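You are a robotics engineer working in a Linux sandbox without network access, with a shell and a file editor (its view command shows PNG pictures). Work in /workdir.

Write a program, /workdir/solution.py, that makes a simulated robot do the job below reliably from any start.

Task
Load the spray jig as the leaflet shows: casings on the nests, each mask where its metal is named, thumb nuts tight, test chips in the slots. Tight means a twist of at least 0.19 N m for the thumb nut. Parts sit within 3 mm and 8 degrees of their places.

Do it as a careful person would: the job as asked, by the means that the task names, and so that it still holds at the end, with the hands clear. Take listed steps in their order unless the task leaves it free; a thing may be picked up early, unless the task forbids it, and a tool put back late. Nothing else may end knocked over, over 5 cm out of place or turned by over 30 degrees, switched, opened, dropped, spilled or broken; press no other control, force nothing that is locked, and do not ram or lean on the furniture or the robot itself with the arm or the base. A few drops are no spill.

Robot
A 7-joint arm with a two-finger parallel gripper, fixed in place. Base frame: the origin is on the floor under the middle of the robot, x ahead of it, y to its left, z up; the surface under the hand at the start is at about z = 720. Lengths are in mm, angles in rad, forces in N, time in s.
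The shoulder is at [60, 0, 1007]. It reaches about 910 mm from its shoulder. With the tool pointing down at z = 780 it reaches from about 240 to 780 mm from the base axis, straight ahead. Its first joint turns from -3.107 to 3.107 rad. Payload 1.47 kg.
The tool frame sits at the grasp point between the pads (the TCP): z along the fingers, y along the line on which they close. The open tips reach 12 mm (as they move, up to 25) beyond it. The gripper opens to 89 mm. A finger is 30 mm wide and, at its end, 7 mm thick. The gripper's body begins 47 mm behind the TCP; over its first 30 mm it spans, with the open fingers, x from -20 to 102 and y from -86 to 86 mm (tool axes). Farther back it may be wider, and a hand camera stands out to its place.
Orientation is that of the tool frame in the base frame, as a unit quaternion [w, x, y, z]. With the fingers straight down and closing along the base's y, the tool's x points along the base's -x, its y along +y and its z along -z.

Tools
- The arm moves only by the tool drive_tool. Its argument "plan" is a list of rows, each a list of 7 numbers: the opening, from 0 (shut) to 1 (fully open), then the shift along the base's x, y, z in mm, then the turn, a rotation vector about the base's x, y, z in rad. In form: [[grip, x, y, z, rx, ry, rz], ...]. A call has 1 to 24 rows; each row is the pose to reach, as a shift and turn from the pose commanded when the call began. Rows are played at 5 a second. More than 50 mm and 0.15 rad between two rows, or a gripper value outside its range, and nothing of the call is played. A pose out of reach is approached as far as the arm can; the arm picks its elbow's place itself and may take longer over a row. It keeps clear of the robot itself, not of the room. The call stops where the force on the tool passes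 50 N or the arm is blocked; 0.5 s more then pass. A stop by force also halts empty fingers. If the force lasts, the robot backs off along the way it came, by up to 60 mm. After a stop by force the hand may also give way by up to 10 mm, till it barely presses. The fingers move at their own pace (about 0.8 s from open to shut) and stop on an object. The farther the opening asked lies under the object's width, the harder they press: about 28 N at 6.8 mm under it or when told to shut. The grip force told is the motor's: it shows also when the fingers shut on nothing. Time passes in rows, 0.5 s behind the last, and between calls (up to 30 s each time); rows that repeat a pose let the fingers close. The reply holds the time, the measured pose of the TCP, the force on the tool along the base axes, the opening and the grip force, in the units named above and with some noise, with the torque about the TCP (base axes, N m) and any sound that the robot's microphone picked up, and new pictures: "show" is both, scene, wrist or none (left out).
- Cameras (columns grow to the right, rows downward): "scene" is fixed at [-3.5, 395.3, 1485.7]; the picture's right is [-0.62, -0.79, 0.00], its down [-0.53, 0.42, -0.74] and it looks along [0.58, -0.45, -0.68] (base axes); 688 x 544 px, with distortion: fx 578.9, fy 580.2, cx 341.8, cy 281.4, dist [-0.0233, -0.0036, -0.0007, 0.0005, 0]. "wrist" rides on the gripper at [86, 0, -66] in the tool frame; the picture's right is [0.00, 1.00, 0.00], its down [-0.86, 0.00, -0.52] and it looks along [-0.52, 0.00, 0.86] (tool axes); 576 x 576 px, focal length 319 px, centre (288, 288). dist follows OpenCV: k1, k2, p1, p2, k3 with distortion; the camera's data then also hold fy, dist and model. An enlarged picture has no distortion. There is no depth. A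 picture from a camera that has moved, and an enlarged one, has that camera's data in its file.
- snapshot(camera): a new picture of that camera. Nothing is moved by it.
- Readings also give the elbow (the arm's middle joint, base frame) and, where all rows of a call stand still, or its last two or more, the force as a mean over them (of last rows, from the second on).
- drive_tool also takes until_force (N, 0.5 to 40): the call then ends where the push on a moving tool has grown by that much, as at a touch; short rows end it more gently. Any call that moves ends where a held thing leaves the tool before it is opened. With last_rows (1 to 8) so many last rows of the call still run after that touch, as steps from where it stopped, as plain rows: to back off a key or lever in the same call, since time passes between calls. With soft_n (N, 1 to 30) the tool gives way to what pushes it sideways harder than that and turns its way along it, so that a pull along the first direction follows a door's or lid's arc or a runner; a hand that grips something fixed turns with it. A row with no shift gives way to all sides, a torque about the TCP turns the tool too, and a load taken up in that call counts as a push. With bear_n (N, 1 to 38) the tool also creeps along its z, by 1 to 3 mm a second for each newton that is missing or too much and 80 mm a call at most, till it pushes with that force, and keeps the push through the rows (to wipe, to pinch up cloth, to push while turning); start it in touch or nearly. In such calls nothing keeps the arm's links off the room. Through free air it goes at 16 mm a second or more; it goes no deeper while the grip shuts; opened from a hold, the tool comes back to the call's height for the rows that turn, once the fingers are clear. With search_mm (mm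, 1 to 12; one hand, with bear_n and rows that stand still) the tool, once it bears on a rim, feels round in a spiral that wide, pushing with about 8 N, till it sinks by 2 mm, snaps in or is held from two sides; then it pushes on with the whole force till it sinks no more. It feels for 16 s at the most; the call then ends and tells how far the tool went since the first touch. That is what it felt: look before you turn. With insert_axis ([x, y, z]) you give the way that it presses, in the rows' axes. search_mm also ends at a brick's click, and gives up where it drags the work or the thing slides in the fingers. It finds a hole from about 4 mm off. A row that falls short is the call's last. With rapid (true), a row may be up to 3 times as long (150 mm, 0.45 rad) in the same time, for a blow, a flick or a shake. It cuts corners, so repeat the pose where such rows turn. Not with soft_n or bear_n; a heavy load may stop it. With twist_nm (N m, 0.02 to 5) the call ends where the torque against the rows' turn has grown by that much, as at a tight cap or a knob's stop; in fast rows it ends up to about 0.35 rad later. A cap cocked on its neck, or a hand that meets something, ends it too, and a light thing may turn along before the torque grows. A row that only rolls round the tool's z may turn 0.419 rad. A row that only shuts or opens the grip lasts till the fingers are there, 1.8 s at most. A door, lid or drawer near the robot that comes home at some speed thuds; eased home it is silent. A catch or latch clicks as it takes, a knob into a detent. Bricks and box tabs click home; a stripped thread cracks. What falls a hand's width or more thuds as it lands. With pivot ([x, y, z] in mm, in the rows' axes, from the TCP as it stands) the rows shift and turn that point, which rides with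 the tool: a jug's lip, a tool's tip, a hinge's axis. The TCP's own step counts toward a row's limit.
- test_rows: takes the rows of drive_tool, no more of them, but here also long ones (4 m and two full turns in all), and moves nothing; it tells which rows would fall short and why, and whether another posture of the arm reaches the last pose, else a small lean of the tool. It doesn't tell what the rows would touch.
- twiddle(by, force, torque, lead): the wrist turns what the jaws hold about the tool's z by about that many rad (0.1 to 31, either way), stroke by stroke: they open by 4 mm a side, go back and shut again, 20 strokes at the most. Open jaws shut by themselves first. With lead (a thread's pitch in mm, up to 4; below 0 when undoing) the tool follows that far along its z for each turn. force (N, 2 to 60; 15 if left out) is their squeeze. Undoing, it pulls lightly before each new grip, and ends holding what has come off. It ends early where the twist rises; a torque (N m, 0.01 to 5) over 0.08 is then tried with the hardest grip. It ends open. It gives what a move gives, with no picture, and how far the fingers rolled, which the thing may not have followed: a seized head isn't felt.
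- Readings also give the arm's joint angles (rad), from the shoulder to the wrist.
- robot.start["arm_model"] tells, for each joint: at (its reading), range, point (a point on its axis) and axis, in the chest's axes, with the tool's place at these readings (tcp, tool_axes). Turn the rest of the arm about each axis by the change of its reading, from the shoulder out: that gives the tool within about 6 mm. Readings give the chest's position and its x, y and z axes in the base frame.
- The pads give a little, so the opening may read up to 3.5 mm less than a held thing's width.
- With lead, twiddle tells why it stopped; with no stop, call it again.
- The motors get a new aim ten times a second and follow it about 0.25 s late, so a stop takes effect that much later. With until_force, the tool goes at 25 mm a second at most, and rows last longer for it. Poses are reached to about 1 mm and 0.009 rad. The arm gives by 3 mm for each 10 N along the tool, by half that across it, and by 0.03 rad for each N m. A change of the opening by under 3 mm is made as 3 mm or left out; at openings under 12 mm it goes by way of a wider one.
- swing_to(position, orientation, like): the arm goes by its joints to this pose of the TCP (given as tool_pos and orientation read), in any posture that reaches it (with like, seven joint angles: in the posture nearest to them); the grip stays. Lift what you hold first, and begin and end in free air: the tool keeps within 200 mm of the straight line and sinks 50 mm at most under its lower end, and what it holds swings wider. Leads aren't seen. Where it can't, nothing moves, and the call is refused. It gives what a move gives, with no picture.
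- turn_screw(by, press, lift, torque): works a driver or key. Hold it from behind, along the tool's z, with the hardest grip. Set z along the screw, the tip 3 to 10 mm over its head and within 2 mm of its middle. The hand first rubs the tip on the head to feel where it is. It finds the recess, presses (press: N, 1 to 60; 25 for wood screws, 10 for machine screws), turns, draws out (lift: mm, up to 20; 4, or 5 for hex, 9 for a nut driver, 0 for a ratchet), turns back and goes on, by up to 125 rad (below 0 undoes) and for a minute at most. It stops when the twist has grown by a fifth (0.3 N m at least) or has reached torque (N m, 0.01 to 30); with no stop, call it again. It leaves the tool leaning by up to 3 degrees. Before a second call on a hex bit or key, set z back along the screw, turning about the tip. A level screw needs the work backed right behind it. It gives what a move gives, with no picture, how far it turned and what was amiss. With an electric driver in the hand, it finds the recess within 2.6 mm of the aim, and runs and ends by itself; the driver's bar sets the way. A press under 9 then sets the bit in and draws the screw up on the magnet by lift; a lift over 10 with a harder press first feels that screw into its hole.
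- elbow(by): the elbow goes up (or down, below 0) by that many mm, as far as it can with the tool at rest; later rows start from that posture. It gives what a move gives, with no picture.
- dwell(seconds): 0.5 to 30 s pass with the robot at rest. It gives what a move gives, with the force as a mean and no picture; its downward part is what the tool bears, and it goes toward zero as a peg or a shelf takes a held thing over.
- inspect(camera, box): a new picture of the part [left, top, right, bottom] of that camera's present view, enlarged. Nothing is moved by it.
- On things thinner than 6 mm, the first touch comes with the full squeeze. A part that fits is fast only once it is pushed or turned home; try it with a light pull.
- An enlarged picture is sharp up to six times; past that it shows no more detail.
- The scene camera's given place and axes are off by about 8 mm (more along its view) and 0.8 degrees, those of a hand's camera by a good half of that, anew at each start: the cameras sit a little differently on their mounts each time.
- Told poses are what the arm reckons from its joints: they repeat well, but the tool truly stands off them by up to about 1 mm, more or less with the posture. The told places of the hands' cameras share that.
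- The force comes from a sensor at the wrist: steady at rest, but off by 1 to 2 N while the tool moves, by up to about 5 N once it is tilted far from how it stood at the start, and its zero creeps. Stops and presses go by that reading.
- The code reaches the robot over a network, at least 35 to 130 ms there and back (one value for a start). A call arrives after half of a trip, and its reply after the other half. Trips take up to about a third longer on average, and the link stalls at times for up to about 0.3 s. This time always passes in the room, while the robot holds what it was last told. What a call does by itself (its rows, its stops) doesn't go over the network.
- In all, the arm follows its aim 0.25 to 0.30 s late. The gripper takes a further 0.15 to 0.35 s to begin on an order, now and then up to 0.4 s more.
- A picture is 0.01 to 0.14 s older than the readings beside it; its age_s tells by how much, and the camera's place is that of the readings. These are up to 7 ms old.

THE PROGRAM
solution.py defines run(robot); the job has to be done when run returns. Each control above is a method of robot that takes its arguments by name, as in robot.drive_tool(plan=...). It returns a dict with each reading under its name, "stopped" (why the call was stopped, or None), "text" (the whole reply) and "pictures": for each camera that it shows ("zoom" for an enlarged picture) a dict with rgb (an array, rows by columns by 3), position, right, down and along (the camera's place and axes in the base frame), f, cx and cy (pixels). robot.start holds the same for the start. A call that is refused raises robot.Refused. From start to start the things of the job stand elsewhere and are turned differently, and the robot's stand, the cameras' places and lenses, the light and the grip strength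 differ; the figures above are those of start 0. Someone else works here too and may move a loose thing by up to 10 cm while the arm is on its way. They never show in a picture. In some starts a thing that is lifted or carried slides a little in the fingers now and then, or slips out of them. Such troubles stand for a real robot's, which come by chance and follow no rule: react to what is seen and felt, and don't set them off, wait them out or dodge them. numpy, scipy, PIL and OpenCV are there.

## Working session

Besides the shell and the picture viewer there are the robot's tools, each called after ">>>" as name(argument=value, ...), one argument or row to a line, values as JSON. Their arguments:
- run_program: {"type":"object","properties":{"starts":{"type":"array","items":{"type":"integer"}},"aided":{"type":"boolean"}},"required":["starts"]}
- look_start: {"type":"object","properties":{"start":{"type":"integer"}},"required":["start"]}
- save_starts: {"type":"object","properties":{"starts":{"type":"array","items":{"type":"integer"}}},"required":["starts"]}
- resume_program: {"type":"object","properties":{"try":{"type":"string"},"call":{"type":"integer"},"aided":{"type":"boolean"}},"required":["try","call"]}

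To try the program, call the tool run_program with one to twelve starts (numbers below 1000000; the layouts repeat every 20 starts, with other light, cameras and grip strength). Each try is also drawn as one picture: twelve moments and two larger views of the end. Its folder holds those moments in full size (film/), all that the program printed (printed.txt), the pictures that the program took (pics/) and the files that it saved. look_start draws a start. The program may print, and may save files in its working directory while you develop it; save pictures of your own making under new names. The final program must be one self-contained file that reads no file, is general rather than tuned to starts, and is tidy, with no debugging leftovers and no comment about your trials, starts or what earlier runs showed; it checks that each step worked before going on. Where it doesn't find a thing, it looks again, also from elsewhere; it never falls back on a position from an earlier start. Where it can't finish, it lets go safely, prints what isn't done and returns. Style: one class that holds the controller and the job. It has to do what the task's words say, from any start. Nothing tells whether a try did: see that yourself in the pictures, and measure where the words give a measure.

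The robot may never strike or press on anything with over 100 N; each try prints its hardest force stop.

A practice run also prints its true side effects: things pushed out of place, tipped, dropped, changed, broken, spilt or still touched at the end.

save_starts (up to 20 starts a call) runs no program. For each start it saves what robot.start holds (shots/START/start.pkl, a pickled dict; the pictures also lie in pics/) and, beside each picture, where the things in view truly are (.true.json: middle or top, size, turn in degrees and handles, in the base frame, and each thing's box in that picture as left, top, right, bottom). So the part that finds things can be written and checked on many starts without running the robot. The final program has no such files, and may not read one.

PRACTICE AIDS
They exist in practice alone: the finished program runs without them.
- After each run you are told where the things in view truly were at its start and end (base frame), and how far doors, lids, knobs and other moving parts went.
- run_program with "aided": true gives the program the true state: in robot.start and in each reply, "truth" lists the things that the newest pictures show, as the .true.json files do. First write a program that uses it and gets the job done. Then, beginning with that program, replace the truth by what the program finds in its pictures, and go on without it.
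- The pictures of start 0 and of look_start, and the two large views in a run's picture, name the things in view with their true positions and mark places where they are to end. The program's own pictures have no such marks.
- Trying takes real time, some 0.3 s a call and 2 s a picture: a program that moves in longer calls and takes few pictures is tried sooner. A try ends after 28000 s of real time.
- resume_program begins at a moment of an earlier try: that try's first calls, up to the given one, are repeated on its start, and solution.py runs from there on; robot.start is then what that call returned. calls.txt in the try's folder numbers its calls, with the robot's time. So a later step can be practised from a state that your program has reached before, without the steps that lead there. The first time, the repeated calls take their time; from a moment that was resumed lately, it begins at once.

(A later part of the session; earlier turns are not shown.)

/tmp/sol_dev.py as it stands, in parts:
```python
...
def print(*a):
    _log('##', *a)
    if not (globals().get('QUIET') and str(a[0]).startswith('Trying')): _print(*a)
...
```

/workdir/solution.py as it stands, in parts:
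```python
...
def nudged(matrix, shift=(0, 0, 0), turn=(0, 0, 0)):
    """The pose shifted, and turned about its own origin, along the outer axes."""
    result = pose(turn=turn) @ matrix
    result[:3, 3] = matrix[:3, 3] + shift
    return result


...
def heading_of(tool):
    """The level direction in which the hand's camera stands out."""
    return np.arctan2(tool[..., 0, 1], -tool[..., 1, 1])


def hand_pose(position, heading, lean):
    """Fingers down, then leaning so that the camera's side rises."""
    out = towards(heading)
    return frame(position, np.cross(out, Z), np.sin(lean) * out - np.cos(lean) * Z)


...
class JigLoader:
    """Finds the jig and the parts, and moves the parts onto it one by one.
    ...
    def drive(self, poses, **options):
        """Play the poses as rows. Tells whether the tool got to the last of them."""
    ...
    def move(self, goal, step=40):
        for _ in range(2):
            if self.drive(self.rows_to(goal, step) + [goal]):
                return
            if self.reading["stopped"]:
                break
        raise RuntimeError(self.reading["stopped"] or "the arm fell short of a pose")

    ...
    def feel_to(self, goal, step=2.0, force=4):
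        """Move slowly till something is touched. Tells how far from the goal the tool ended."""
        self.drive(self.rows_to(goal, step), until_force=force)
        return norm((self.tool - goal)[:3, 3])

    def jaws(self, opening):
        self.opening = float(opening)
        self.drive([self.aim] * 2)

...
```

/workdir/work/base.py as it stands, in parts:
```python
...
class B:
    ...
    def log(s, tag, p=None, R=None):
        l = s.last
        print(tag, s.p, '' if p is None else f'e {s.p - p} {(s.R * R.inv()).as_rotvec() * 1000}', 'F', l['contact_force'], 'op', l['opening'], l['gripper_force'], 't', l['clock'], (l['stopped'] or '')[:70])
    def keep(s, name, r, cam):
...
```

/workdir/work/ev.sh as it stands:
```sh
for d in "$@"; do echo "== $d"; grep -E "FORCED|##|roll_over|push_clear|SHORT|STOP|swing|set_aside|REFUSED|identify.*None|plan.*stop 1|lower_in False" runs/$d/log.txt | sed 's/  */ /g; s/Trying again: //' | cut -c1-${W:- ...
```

View /workdir/work/v81.png

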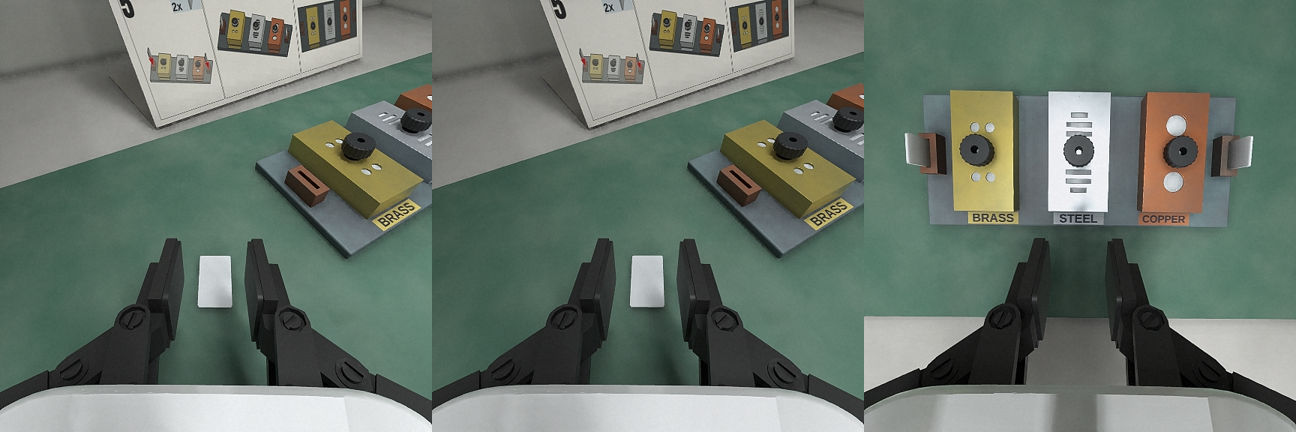

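```bash
cd /workdir; cat > work/probe.py <<'E'


def run(robot):
    j = JigLoader.__new__(JigLoader)
    j.robot, j.reading, j.held, j.opening = robot, robot.start, None, 36.0
    j.aim = j.tool
    j.shoulder = np.array(robot.start["chest position"]) + 60 * X
    for x, y in ((629.3, -105), (629.6, -20), (629.3, -190)):
        tool = hand_pose((x, y, 792.8), 0.3, 0)
        j.move(nudged(tool, 60 * Z)); j.jaws(36); j.feel_to(tool, 4)
        idle = np.mean([j.drive([j.aim] * 2) and j.reading["ft_torque"][2] for _ in range(3)])
        j.jaws(0); j.jaws(0)
        h0, start, out = heading_of(j.tool), j.aim, []
        for i in range(1, 16):
            j.drive([nudged(start, turn=-0.015 * i * Z)] * 2)
            out.append("%.3f:%.2f" % (h0 - heading_of(j.tool), j.reading["ft_torque"][2] - idle))
        print(y, "opening", j.reading["opening"], "idle %.2f" % idle, " ".join(out))
        j.jaws(36); j.move(nudged(j.aim, 60 * Z), 15)
E
cat work/solution_049.py work/probe.py > solution.py; python3 -c "import solution"
```

```text
(no output)
```

>>> resume_program(
  try="049_start76",
  call=527,
)

```text
start 76: the program ran to its end; ended at 1346 s after 75 calls; force stops 0; side effects: none; picture: runs/050_start76/film.png
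truly, at the start (base frame, mm): white casing middle [725.0, 290.0, 735.0], turned -82.0 degrees; white casing middle [725.0, 220.0, 735.0], turned -100.0 degrees; white casing middle [655.0, 290.0, 735.0], turned -87.0 degrees; white casing middle [655.0, 220.0, 735.0], turned 82.0 degrees; white casing middle [585.0, 290.0, 735.0], turned 95.0 degrees; white casing middle [585.0, 220.0, 735.0], turned 86.0 degrees; brass spray mask middle [665.0, -402.0, 739.0], turned -88.0 degrees; steel spray mask middle [665.0, -487.0, 739.0], turned -92.0 degrees; copper spray mask middle [665.0, -317.0, 739.0], turned -89.0 degrees; test chip middle [510.0, 280.0, 751.0], turned -90.0 degrees; test chip middle [510.0, 230.0, 751.0], turned -90.0 degrees; thumb nut middle [540.0, -315.0, 736.0], turned -90.0 degrees; thumb nut middle [540.0, -377.0, 736.0], turned -90.0 degrees; thumb nut middle [540.0, -439.0, 736.0], turned -90.0 degrees
truly, at the end (base frame, mm): white casing middle [657.0, -105.0, 750.0], turned -90.0 degrees; white casing middle [657.0, -189.0, 750.0], turned -90.0 degrees; white casing middle [602.0, -19.0, 750.0], turned 89.0 degrees; white casing middle [601.0, -104.0, 750.0], turned 90.0 degrees; white casing middle [601.0, -189.0, 750.0], turned 89.0 degrees; brass spray mask middle [630.0, -19.0, 749.0], turned -91.0 degrees; steel spray mask middle [629.0, -104.0, 749.0], turned -91.0 degrees; copper spray mask middle [629.0, -189.0, 749.0], turned -91.0 degrees; test chip middle [629.0, 33.0, 760.0], turned 0.0 degrees; test chip middle [629.0, -242.0, 760.0], turned -180.0 degrees; thumb nut middle [629.0, -189.0, 768.0], turned -154.0 degrees; thumb nut middle [629.0, -104.0, 768.0], turned -136.0 degrees; thumb nut middle [629.0, -19.0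, 768.0], turned -150.0 degrees; spray jig middle [624.0, -104.0, 747.0], turned -90.0 degrees; spray jig board middle [625.0, -95.0, 733.0], turned -90.0 degrees; leaflet middle [907.0, -205.0, 853.0], turned -89.0 degrees
-105 opening 25.5 idle 0.01 0.010:0.22 0.031:0.33 0.040:0.28 0.059:0.29 0.075:0.35 0.089:0.32 0.105:0.34 0.119:0.28 0.135:0.20 0.149:0.23 0.169:0.27 0.181:0.28 0.191:0.26 0.213:0.24 0.225:0.27
-20 opening 24.4 idle 0.01 0.008:0.26 0.026:0.27 0.046:0.33 0.061:0.32 0.079:0.31 0.091:0.31 0.109:0.30 0.119:0.26 0.137:0.34 0.155:0.31 0.165:0.36 0.183:0.36 0.199:0.40 0.215:0.44 0.231:0.46
-190 opening 24.1 idle 0.01 0.004:0.15 0.026:0.11 0.044:0.11 0.055:0.13 0.069:0.07 0.087:0.04 0.105:0.03 0.117:0.07 0.135:0.07 0.149:0.02 0.161:-0.01 0.181:-0.00 0.193:-0.02 0.209:0.07 0.219:0.09
```

```bash
cd /workdir; cp work/solution_049.py solution.py; cmp solution.py runs/049_start81/solution.py && echo restored
```

```text
restored
```

```bash
cd /workdir; cat > work/probe.py <<'E'


def run(robot):
    j = JigLoader.__new__(JigLoader)
    j.robot, j.reading, j.held, j.opening = robot, robot.start, None, 36.0
    j.aim = j.tool
    j.shoulder = np.array(robot.start["chest position"]) + 60 * X

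    def angle():
        r = robot.snapshot(camera="wrist")
        T = r["truth"]
        T = [t for v in (T.values() if isinstance(T, dict) else [T]) for t in (v["things"] if isinstance(v, dict) else v)]
        return [(np.round(t["centre"], 1).tolist(), t["yaw"]) for t in T if "nut" in t["name"] and t["centre"][1] < -170][:1]

    def safe():
        try:
            return angle()
        except Exception as e:
            return repr(e) + str(robot.snapshot(camera="wrist")["truth"])[:300]

    j.move(nudged(hand_pose((629.4, -190, 792.8), 0.3, 0), 60 * Z)); j.jaws(36)
    print("before", safe())
    for heading in (0.55, 0.42, 0.3):
        tool = hand_pose((629.4, -190, 792.8), heading, 0)
        j.feel_to(tool, 4); j.move(tool)
        idle = np.mean([j.drive([j.aim] * 2) and j.reading["ft_torque"][2] for _ in range(3)])
        j.jaws(0); j.jaws(0)
        h0, start, out = heading_of(j.tool), j.aim, []
        for i in range(1, 9):
            j.drive([nudged(start, turn=-0.015 * i * Z)] * 2)
            out.append("%.3f:%.2f" % (h0 - heading_of(j.tool), j.reading["ft_torque"][2] - idle))
        print(heading, "opening", j.reading["opening"], j.reading["gripper_force"], j.reading["contact_force"], " ".join(out))
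        j.jaws(36)
        print("after", safe())
E
cat work/solution_049.py work/probe.py > solution.py; python3 -c "import solution"; grep -n "def things" -A4 work/base.py
```

```text
(no output)
```

>>> resume_program(
  try="049_start76",
  call=527,
  aided=true,
)

```text
start 76: the program ran to its end; ended at 1311 s after 54 calls; force stops 0; side effects: none; picture: runs/051_start76/film.png
truly, at the start (base frame, mm): white casing middle [725.0, 290.0, 735.0], turned -82.0 degrees; white casing middle [725.0, 220.0, 735.0], turned -100.0 degrees; white casing middle [655.0, 290.0, 735.0], turned -87.0 degrees; white casing middle [655.0, 220.0, 735.0], turned 82.0 degrees; white casing middle [585.0, 290.0, 735.0], turned 95.0 degrees; white casing middle [585.0, 220.0, 735.0], turned 86.0 degrees; brass spray mask middle [665.0, -402.0, 739.0], turned -88.0 degrees; steel spray mask middle [665.0, -487.0, 739.0], turned -92.0 degrees; copper spray mask middle [665.0, -317.0, 739.0], turned -89.0 degrees; test chip middle [510.0, 280.0, 751.0], turned -90.0 degrees; test chip middle [510.0, 230.0, 751.0], turned -90.0 degrees; thumb nut middle [540.0, -315.0, 736.0], turned -90.0 degrees; thumb nut middle [540.0, -377.0, 736.0], turned -90.0 degrees; thumb nut middle [540.0, -439.0, 736.0], turned -90.0 degrees
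truly, at the end (base frame, mm): white casing middle [657.0, -105.0, 750.0], turned -90.0 degrees; white casing middle [657.0, -190.0, 750.0], turned -90.0 degrees; white casing middle [602.0, -20.0, 750.0], turned 90.0 degrees; white casing middle [602.0, -105.0, 750.0], turned 90.0 degrees; white casing middle [601.0, -189.0, 750.0], turned 89.0 degrees; brass spray mask middle [630.0, -20.0, 749.0], turned -91.0 degrees; steel spray mask middle [629.0, -105.0, 749.0], turned -90.0 degrees; copper spray mask middle [629.0, -190.0, 749.0], turned -91.0 degrees; test chip middle [629.0, 32.0, 760.0], turned 0.0 degrees; test chip middle [630.0, -242.0, 760.0], turned -180.0 degrees; thumb nut middle [629.0, -190.0, 768.0], turned -158.0 degrees; thumb nut middle [629.0, -105.0, 768.0], turned -129.0 degrees; thumb nut middle [629.0, -20.0, 768.0], turned -139.0 degrees; spray jig middle [624.0, -105.0, 747.0], turned -90.0 degrees; spray jig board middle [625.0, -95.0, 733.0], turned -90.0 degrees; leaflet middle [907.0, -205.0, 853.0], turned -89.0 degrees
before [([629.0, -190.0, 768.0], -154.0)]
0.55 opening 26.0 27.3 [0.1, -2.1, 0.7] 0.010:0.23 0.023:0.27 0.041:0.22 0.054:0.22 0.072:0.28 0.085:0.18 0.107:0.24 0.120:0.27
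after [([629.0, -190.0, 768.0], -156.0)]
0.42 opening 25.5 27.7 [1.1, -2.7, 0.5] 0.002:0.18 0.024:0.18 0.041:0.20 0.051:0.18 0.073:0.18 0.085:0.16 0.106:0.13 0.120:0.14
after [([629.0, -190.0, 768.0], -158.0)]
0.3 opening 25.2 27.6 [-1.9, -2.6, 0.5] 0.006:0.13 0.024:0.16 0.038:0.12 0.053:0.10 0.073:0.14 0.089:0.06 0.105:0.05 0.121:0.08
after [([629.0, -190.0, 768.0], -158.0)]
```

```bash
cd /workdir; cp work/solution_049.py solution.py; cmp solution.py runs/049_start81/solution.py && echo restored
```

```text
restored
```

```bash
cd /workdir; grep -l "verify" runs/*/log.txt | head -20; for f in $(grep -l "verify" runs/*/log.txt | head -8); do echo $f; grep -E -A1 "verify" $f | grep -v "^--" | sed 's/  */ /g' | cut -c1-110; done; grep -l "shut yaw" runs/*/printed.txt | head; 
```

```text
runs/021_start12/log.txt
runs/021_start13/log.txt
runs/021_start15/log.txt
runs/021_start2/log.txt
runs/021_start3/log.txt
runs/021_start5/log.txt
runs/021_start7/log.txt
runs/021_start9/log.txt
runs/021_start12/log.txt
 verify [0.23 0.29 0.29] 24.4
844/412 sits True [ 1.05 -0.03 1.22 3.71 2.19 -2.53] [0.9]
 verify [0.33 0.35 0.29] 24.4
1065/463 sits True [ 1.37 -0.24 0.51 -0.63 -0.32 1.94] [0.95]
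 verify [0.28 0.34 0.37] 24.4
1309/517 sits True [ 1.56 -0.27 1.47 0.3 0.66 -2.27] [0.89]
runs/021_start13/log.txt
 verify [0.2 0.34 0.39] 24.5
639/316 sits True [-0.01 -0.01 0.38 -0.57 -0.48 -1.57] [0.95]
 verify [0.18 0.32 0.29] 24.5
884/370 sits True [-0.09 0.04 0.06 -0.58 -0.6 -3.65] [0.97]
 verify [0.2 0.31 0.35] 24.5
1134/427 sits True [ 0.04 0.03 0.56 1.41 2.75 -1.15] [0.87]
runs/021_start15/log.txt
 verify [0.2 0.28 0.3 ] 24.5
634/302 sits True [-0.39 -0.68 0.48 -0.76 0.21 -0.6 ] [0.92]
 verify [0.35 0.36 0.26] 24.5
877/359 sits True [-0.22 -0.03 0.37 -0.85 -0.41 2.74] [0.96]
 verify [0.34 0.32 0.28] 24.5
1129/416 sits True [-0.18 0.01 0.25 -0.54 0.08 3.14] [0.92]
runs/021_start2/log.txt
 verify [0.4 0.37 0.42] 24.3
614/295 sits True [ 0.24 -0.86 0.34 3.42 0.58 -0.42] [0.9]
 verify [0.38 0.32 0.41] 24.3
848/349 sits True [ 1.72 -0.21 0.21 -0.37 -0.92 2.26] [0.96]
 verify [0.28 0.33 0.42] 24.9
1073/397 sits True [ 1.18 -0.41 0.7 -0.19 0.08 0.22] [0.94]
runs/021_start3/log.txt
 verify [0.42 0.37 0.44] 24.4
559/283 sits True [-0.47 -0.11 0.51 3.6 1.57 -1.8 ] [0.92]
 verify [0.26 0.35 0.37] 24.0
807/337 sits True [ 0.74 -0.22 0.37 -0.05 -0.82 -1.07] [0.97]
 verify [0.28 0.37 0.36] 24.0
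1041/391 sits True [ 0.43 -0.34 1.03 -0.57 -0.01 2.49] [0.94]
runs/021_start5/log.txt
 verify [0.42 0.39 0.43] 24.4
590/286 sits True [-0.73 0.18 0.66 -0.11 0.69 0.18] [0.94]
 verify [0.24 0.3 0.27] 24.4
827/340 sits True [-0.3 0.35 0.45 -0.59 -0.35 -3.3 ] [0.97]
 verify [0.28 0.35 0.33] 24.4
1092/400 sits True [-0.3 -0.16 0.43 -0.35 -0.53 -0.81] [0.95]
runs/021_start7/log.txt
 verify [0.4 0.36 0.28] 25.2
691/369 sits True [ 0.09 -0.8 0.55 -0.48 -0.59 -2.97] [0.93]
 verify [0.3 0.24 0.22] 25.9
911/417 sits True [ 1.11 -0.36 0.37 -0.17 -0.29 2.85] [0.97]
 verify [0.34 0.35 0.4 ] 24.8
1137/468 sits True [ 0.55 -0.51 1.16 -0. -0.01 -0.23] [0.93]
runs/021_start9/log.txt
 verify [0.23 0.36 0.3 ] 24.0
597/305 sits True [-0.56 -0.4 0.57 -0.7 -0.85 2.01] [0.92]
 verify [0.24 0.34 0.37] 25.2
824/356 sits True [-0.25 -0.17 0.23 -0.57 -0.58 -0.31] [0.97]
 verify [0.26 0.29 0.33] 24.0
1059/410 sits True [ 1.54 0.04 0.46 -0.53 -0.14 0.01] [0.95]
runs/019_start10/printed.txt
```

```bash
cd /workdir; for s in 60 61 62; do grep -E "twiddle|twist|tighten" runs/046_start$s/log.txt | sed 's/  */ /g' | cut -c1-175 | head -19; echo; done | head -45
```

```text
446/264 twiddle [629.9, -189.4, 793.3] 17.977 7 [-0.2, 0.0, -0.8] q7 2.925 op 38.7 None
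510/266 twiddle [630.4, -189.8, 792.4] 15.708 6 [-0.9, -0.1, -0.4] q7 2.929 op 39.3 None
546/268 twiddle [630.3, -189.8, 793.8] 3.194 4 [-0.3, -0.1, -0.4] q7 0.71 op 37.2 the twist at the wrist rose to the torque asked for
 twist 0.34 24.1 27.9 -0.15 stopped in row 17: the torque grew by the amount asked; the commanded 
 twist 0.34 24.1 28.0 -0.19 stopped in row 3: the torque grew by the amount asked; the commanded p
562/275 tighten True [ 630.3 -190.2 794.1 -179.9 0.3 -54.7] 36.4
674/310 twiddle [629.7, -104.3, 790.8] 18.151 7 [-0.2, 0.2, -0.7] q7 2.991 op 38.7 None
738/312 twiddle [629.5, -104.6, 790.6] 15.708 6 [-0.1, 0.5, -1.0] q7 2.983 op 38.7 None
773/314 twiddle [630.3, -104.8, 793.0] 3.194 4 [-0.5, 0.3, -1.1] q7 0.433 op 38.7 the twist at the wrist rose to the torque asked for
 twist 0.34 24.1 27.9 -0.18 stopped in row 18: the torque grew by the amount asked; the commanded 
 twist 0.34 24.1 27.2 -0.12 stopped in row 3: the torque grew by the amount asked; the commanded p
788/321 tighten True [ 630.5 -105.3 793.5 180. -0.3 -48.5] 36.4
891/350 twiddle [628.9, -19.4, 791.7] 17.977 7 [0.0, 0.1, -1.2] q7 3.002 op 37.2 None
953/352 twiddle [628.6, -19.6, 790.2] 15.708 6 [-0.2, -0.4, -1.4] q7 2.998 op 37.2 None
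988/354 twiddle [628.9, -19.6, 792.5] 3.194 4 [0.0, -0.2, -1.4] q7 0.527 op 37.2 the twist at the wrist rose to the torque asked for
 twist 0.34 25.6 28.4 -0.09 stopped in row 15: the torque grew by the amount asked; the commanded 
 twist 0.34 24.1 27.7 -0.15 stopped in row 19: the torque grew by the amount asked; the commanded 
1007/361 tighten True [ 628.8 -19.3 792.7 -180. 0. -72.6] 36.4

448/267 twiddle [630.2, -189.4, 789.8] 17.977 7 [0.2, 0.3, 0.1] q7 2.93 op 38.6 None
510/269 twiddle [630.5, -189.7, 790.4] 15.708 6 [0.3, 0.2, 0.1] q7 2.937 op 39.4 None
545/271 twiddle [630.9, -189.7, 792.4] 3.019 4 [0.5, 0.1, 0.1] q7 0.527 op 39.4 the twist at the wrist rose to the torque asked for
 twist 0.34 24.2 22.8 -0.2 stopped in row 19: the torque grew by the amount asked; the commanded 
 twist 0.34 24.2 22.5 -0.02 stopped in row 3: the torque grew by the amount asked; the commanded p
562/278 tighten True [ 630.5 -190. 792.9 180. -0.2 -62.6] 35.1
672/313 twiddle [630.0, -104.9, 791.4] 17.977 7 [0.2, 0.5, 0.1] q7 2.817 op 39.4 None
735/315 twiddle [630.0, -104.6, 790.6] 15.882 6 [0.1, 0.2, 0.1] q7 2.978 op 39.4 None
771/317 twiddle [630.2, -104.1, 792.7] 3.002 4 [0.3, 0.4, -0.3] q7 0.422 op 39.4 the twist at the wrist rose to the torque asked for
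 twist 0.34 24.2 23.0 -0.1 stopped in row 16: the torque grew by the amount asked; the commanded 
 twist 0.34 24.2 22.8 -0.24 stopped in row 3: the torque grew by the amount asked; the commanded p
786/324 tighten True [ 630.3 -104.8 793. -180. -0.1 -46.4] 36.3
900/359 twiddle [629.7, -19.4, 792.4] 17.977 7 [0.2, 0.5, -0.1] q7 2.918 op 38.6 None
964/361 twiddle [630.4, -19.9, 791.5] 15.708 6 [-0.1, 0.4, -0.2] q7 2.925 op 38.6 None
999/363 twiddle [629.5, -18.6, 793.4] 3.194 4 [0.1, 0.5, -0.2] q7 0.757 op 39.4 the twist at the wrist rose to the torque asked for
 twist 0.34 24.2 22.5 -0.18 stopped in row 17: the torque grew by the amount asked; the commanded 
 twist 0.34 24.2 22.5 -0.25 stopped in row 3: the torque grew by the amount asked; the commanded p
1015/370 tighten True [630.1 -19.4 793.4 179.9 -0.1 -37.1] 35.1

460/268 twiddle [630.1, -190.5, 789.9] 17.802 7 [0.0, 0.8, 0.1] q7 2.8 op 35.9 None
522/270 twiddle [630.6, -190.6, 790.2] 15.708 6 [0.1, 0.6, 0.1] q7 2.784 op 37.2 None
558/272 twiddle [631.0, -190.9, 790.7] 3.194 4 [0.0, 0.5, 0.0] q7 0.41 op 36.4 the twist at the wrist rose to the torque asked for
 twist 0.34 25.5 28.0 0.13 
569/276 tighten False [ 630.8 -191.1 791.9 -180. 0.2 -64.7] 35.6
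583/278 twiddle [630.5, -190.9, 792.0] 0.0 2 [-0.2, 0.5, -0.1] q7 0.864 op 38.5 the twist at the wrist rose to the torque asked for
 twist 0.32 23.9 27.4 -0.2 stopped in row 8: the torque grew by the amount asked; the commanded p
```

```bash
cd /workdir; cat > work/probe.py <<'E'


def run(robot):
    j = JigLoader.__new__(JigLoader)
    j.robot, j.reading, j.held, j.opening = robot, robot.start, None, 36.0
    j.aim = j.tool
    j.shoulder = np.array(robot.start["chest position"]) + 60 * X

    def angle(y):
        T = robot.snapshot(camera="wrist")["truth"]
        T = [t for v in (T.values() if isinstance(T, dict) else [T]) for t in (v["things"] if isinstance(v, dict) else v)]
        return ([t["yaw"] for t in T if "nut" in t["name"] and abs(t["centre"][1] - y) < 20] + [999])[0]

    for x, y in ((629.4, -190), (629.3, -105)):
        tool = hand_pose((x, y, 792.8), 0.0, 0)
        j.move(nudged(tool, 60 * Z)); j.jaws(36); j.feel_to(tool, 4); j.move(tool)
        idle = np.mean([j.drive([j.aim] * 2) and j.reading["ft_torque"][2] for _ in range(3)])
        print(y, "before", angle(y))
        for k in range(5):
            j.jaws(17)
            if j.reading["opening"] < 24.6:
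                break
            j.jaws(36); j.move(nudged(j.aim, turn=0.11 * Z))
        j.jaws(0)
        print("opening", j.reading["opening"], k)
        for sign, count in ((1, 16), (-1, 20)):
            out = []
            for i in range(count):
                j.drive([nudged(j.aim, turn=sign * 0.03 * n * Z) for n in (1, 2, 3)] if i else [j.aim] * 2)
                out.append("%d:%.2f" % (angle(y), j.reading["ft_torque"][2] - idle))
            print("undo" if sign > 0 else "tighten", " ".join(out))
        j.jaws(36); j.move(nudged(j.aim, 60 * Z), 15)
E
cat work/solution_049.py work/probe.py > solution.py; python3 -c "import solution"
```

```text
(no output)
```

>>> resume_program(
  try="049_start76",
  call=527,
  aided=true,
)

```text
start 76: the program ran to its end; ended at 1402 s after 180 calls; force stops 0; side effects: none; picture: runs/052_start76/film.png
truly, at the start (base frame, mm): white casing middle [725.0, 290.0, 735.0], turned -82.0 degrees; white casing middle [725.0, 220.0, 735.0], turned -100.0 degrees; white casing middle [655.0, 290.0, 735.0], turned -87.0 degrees; white casing middle [655.0, 220.0, 735.0], turned 82.0 degrees; white casing middle [585.0, 290.0, 735.0], turned 95.0 degrees; white casing middle [585.0, 220.0, 735.0], turned 86.0 degrees; brass spray mask middle [665.0, -402.0, 739.0], turned -88.0 degrees; steel spray mask middle [665.0, -487.0, 739.0], turned -92.0 degrees; copper spray mask middle [665.0, -317.0, 739.0], turned -89.0 degrees; test chip middle [510.0, 280.0, 751.0], turned -90.0 degrees; test chip middle [510.0, 230.0, 751.0], turned -90.0 degrees; thumb nut middle [540.0, -315.0, 736.0], turned -90.0 degrees; thumb nut middle [540.0, -377.0, 736.0], turned -90.0 degrees; thumb nut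 middle [540.0, -439.0, 736.0], turned -90.0 degrees
truly, at the end (base frame, mm): white casing middle [657.0, -105.0, 750.0], turned -90.0 degrees; white casing middle [657.0, -20.0, 750.0], turned -89.0 degrees; white casing middle [657.0, -190.0, 750.0], turned -90.0 degrees; white casing middle [602.0, -19.0, 750.0], turned 90.0 degrees; white casing middle [602.0, -104.0, 750.0], turned 90.0 degrees; white casing middle [602.0, -189.0, 750.0], turned 89.0 degrees; brass spray mask middle [630.0, -20.0, 749.0], turned -90.0 degrees; steel spray mask middle [629.0, -105.0, 749.0], turned -91.0 degrees; copper spray mask middle [630.0, -190.0, 749.0], turned -91.0 degrees; test chip middle [629.0, 33.0, 760.0], turned 0.0 degrees; test chip middle [630.0, -242.0, 760.0], turned -180.0 degrees; thumb nut middle [629.0, -190.0, 768.0], turned -168.0 degrees; thumb nut middle [629.0, -105.0, 768.0], turned -147.0 degrees; thumb nut middle [629.0, -20.0, 768.0], turned -139.0 degrees; spray jig middle [624.0, -105.0, 747.0], turned -90.0 degrees; spray jig board middle [625.0, -95.0, 733.0], turned -90.0 degrees
-190 before -154.0
opening 24.4 0
undo -154:0.13 -153:-0.26 -148:-0.20 -143:-0.18 -138:-0.21 -133:-0.18 -128:-0.10 -123:-0.11 -118:-0.14 -112:-0.08 -107:-0.09 -102:-0.07 -97:-0.06 -92:-0.05 -86:-0.03 -81:-0.06
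tighten -81:-0.03 -86:0.06 -91:0.06 -96:0.05 -101:0.08 -106:0.07 -112:0.09 -116:0.10 -121:0.16 -126:0.19 -131:0.18 -136:0.22 -141:0.20 -146:0.33 -150:0.30 -155:0.39 -160:0.38 -164:0.46 -167:0.46 -167:0.36
-105 before -129.0
opening 24.4 4
undo -129:0.12 -128:-0.20 -123:-0.24 -118:-0.13 -113:-0.15 -108:-0.12 -102:-0.14 -97:-0.13 -92:-0.09 -87:-0.12 -82:-0.08 -76:-0.08 -71:-0.06 -66:-0.04 -61:-0.06 -56:-0.08
tighten -56:0.01 -60:0.04 -66:0.07 -71:-0.02 -76:0.07 -81:0.08 -86:0.10 -91:0.08 -96:0.09 -101:0.18 -106:0.20 -111:0.17 -116:0.22 -121:0.19 -126:0.25 -131:0.34 -135:0.38 -140:0.36 -145:0.32 -147:0.29
```

```bash
cd /workdir; cp work/solution_049.py solution.py; cmp solution.py runs/049_start81/solution.py && echo restored
```

```text
restored
```

```bash
cd /workdir; for d in runs/049_start*; do cmp -s solution.py $d/solution.py || echo DIFF $d; done; python3 -c "import solution; print('imports', callable(solution.run))"; grep -nE "^class |^def run|open\(|pickle|truth|np\.load|imread|TODO|debug|start [0-9]|earlier run" solution.py; sed -n 1,28p solution.py; tail -4 solution.py; cat runs/049_start*/printed.txt | sort | uniq -c | sort -rn
```

```text
imports True
557:class JigLoader:
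1622:def run(robot):
"""Load the spray jig in the leaflet's order: casings, masks, thumb nuts, test chips.

Things are found by matching their outlines in the hand camera's pictures. Poses are
4 x 4 matrices; lengths are in mm, angles in rad.
"""
from contextlib import suppress
from functools import lru_cache
from itertools import permutations, product
from types import SimpleNamespace

import cv2
import numpy as np
from numpy.linalg import inv, norm
from scipy.spatial import KDTree
from scipy.spatial.transform import Rotation

X, Y, Z = np.eye(3)


# ---------------------------------------------------------------- geometry

def pose(shift=(0, 0, 0), turn=(0, 0, 0)):
    matrix = np.eye(4)
    matrix[:3, :3] = cv2.Rodrigues(np.array(turn, float))[0]
    matrix[:3, 3] = shift
    return matrix




def run(robot):
    JigLoader(robot).run()
     12 The jig is loaded.
      4 Trying again: the casing slipped out of the fingers
      3 Trying again: the casing is not as it was
      2 Trying again: the fingers met something beside the test chip
      1 Trying again: the thumb nut is not as it was
      1 Trying again: the test chip was set down to be gripped anew
      1 Trying again: the test chip slipped out of the fingers
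      1 Trying again: the copper mask was set down to be gripped anew
      1 Trying again: the copper mask slipped out of the fingers
      1 Trying again: the casing has shifted in the fingers
      1 Trying again: the brass mask slipped out of the fingers
      1 Trying again: a test chip is off its place
```

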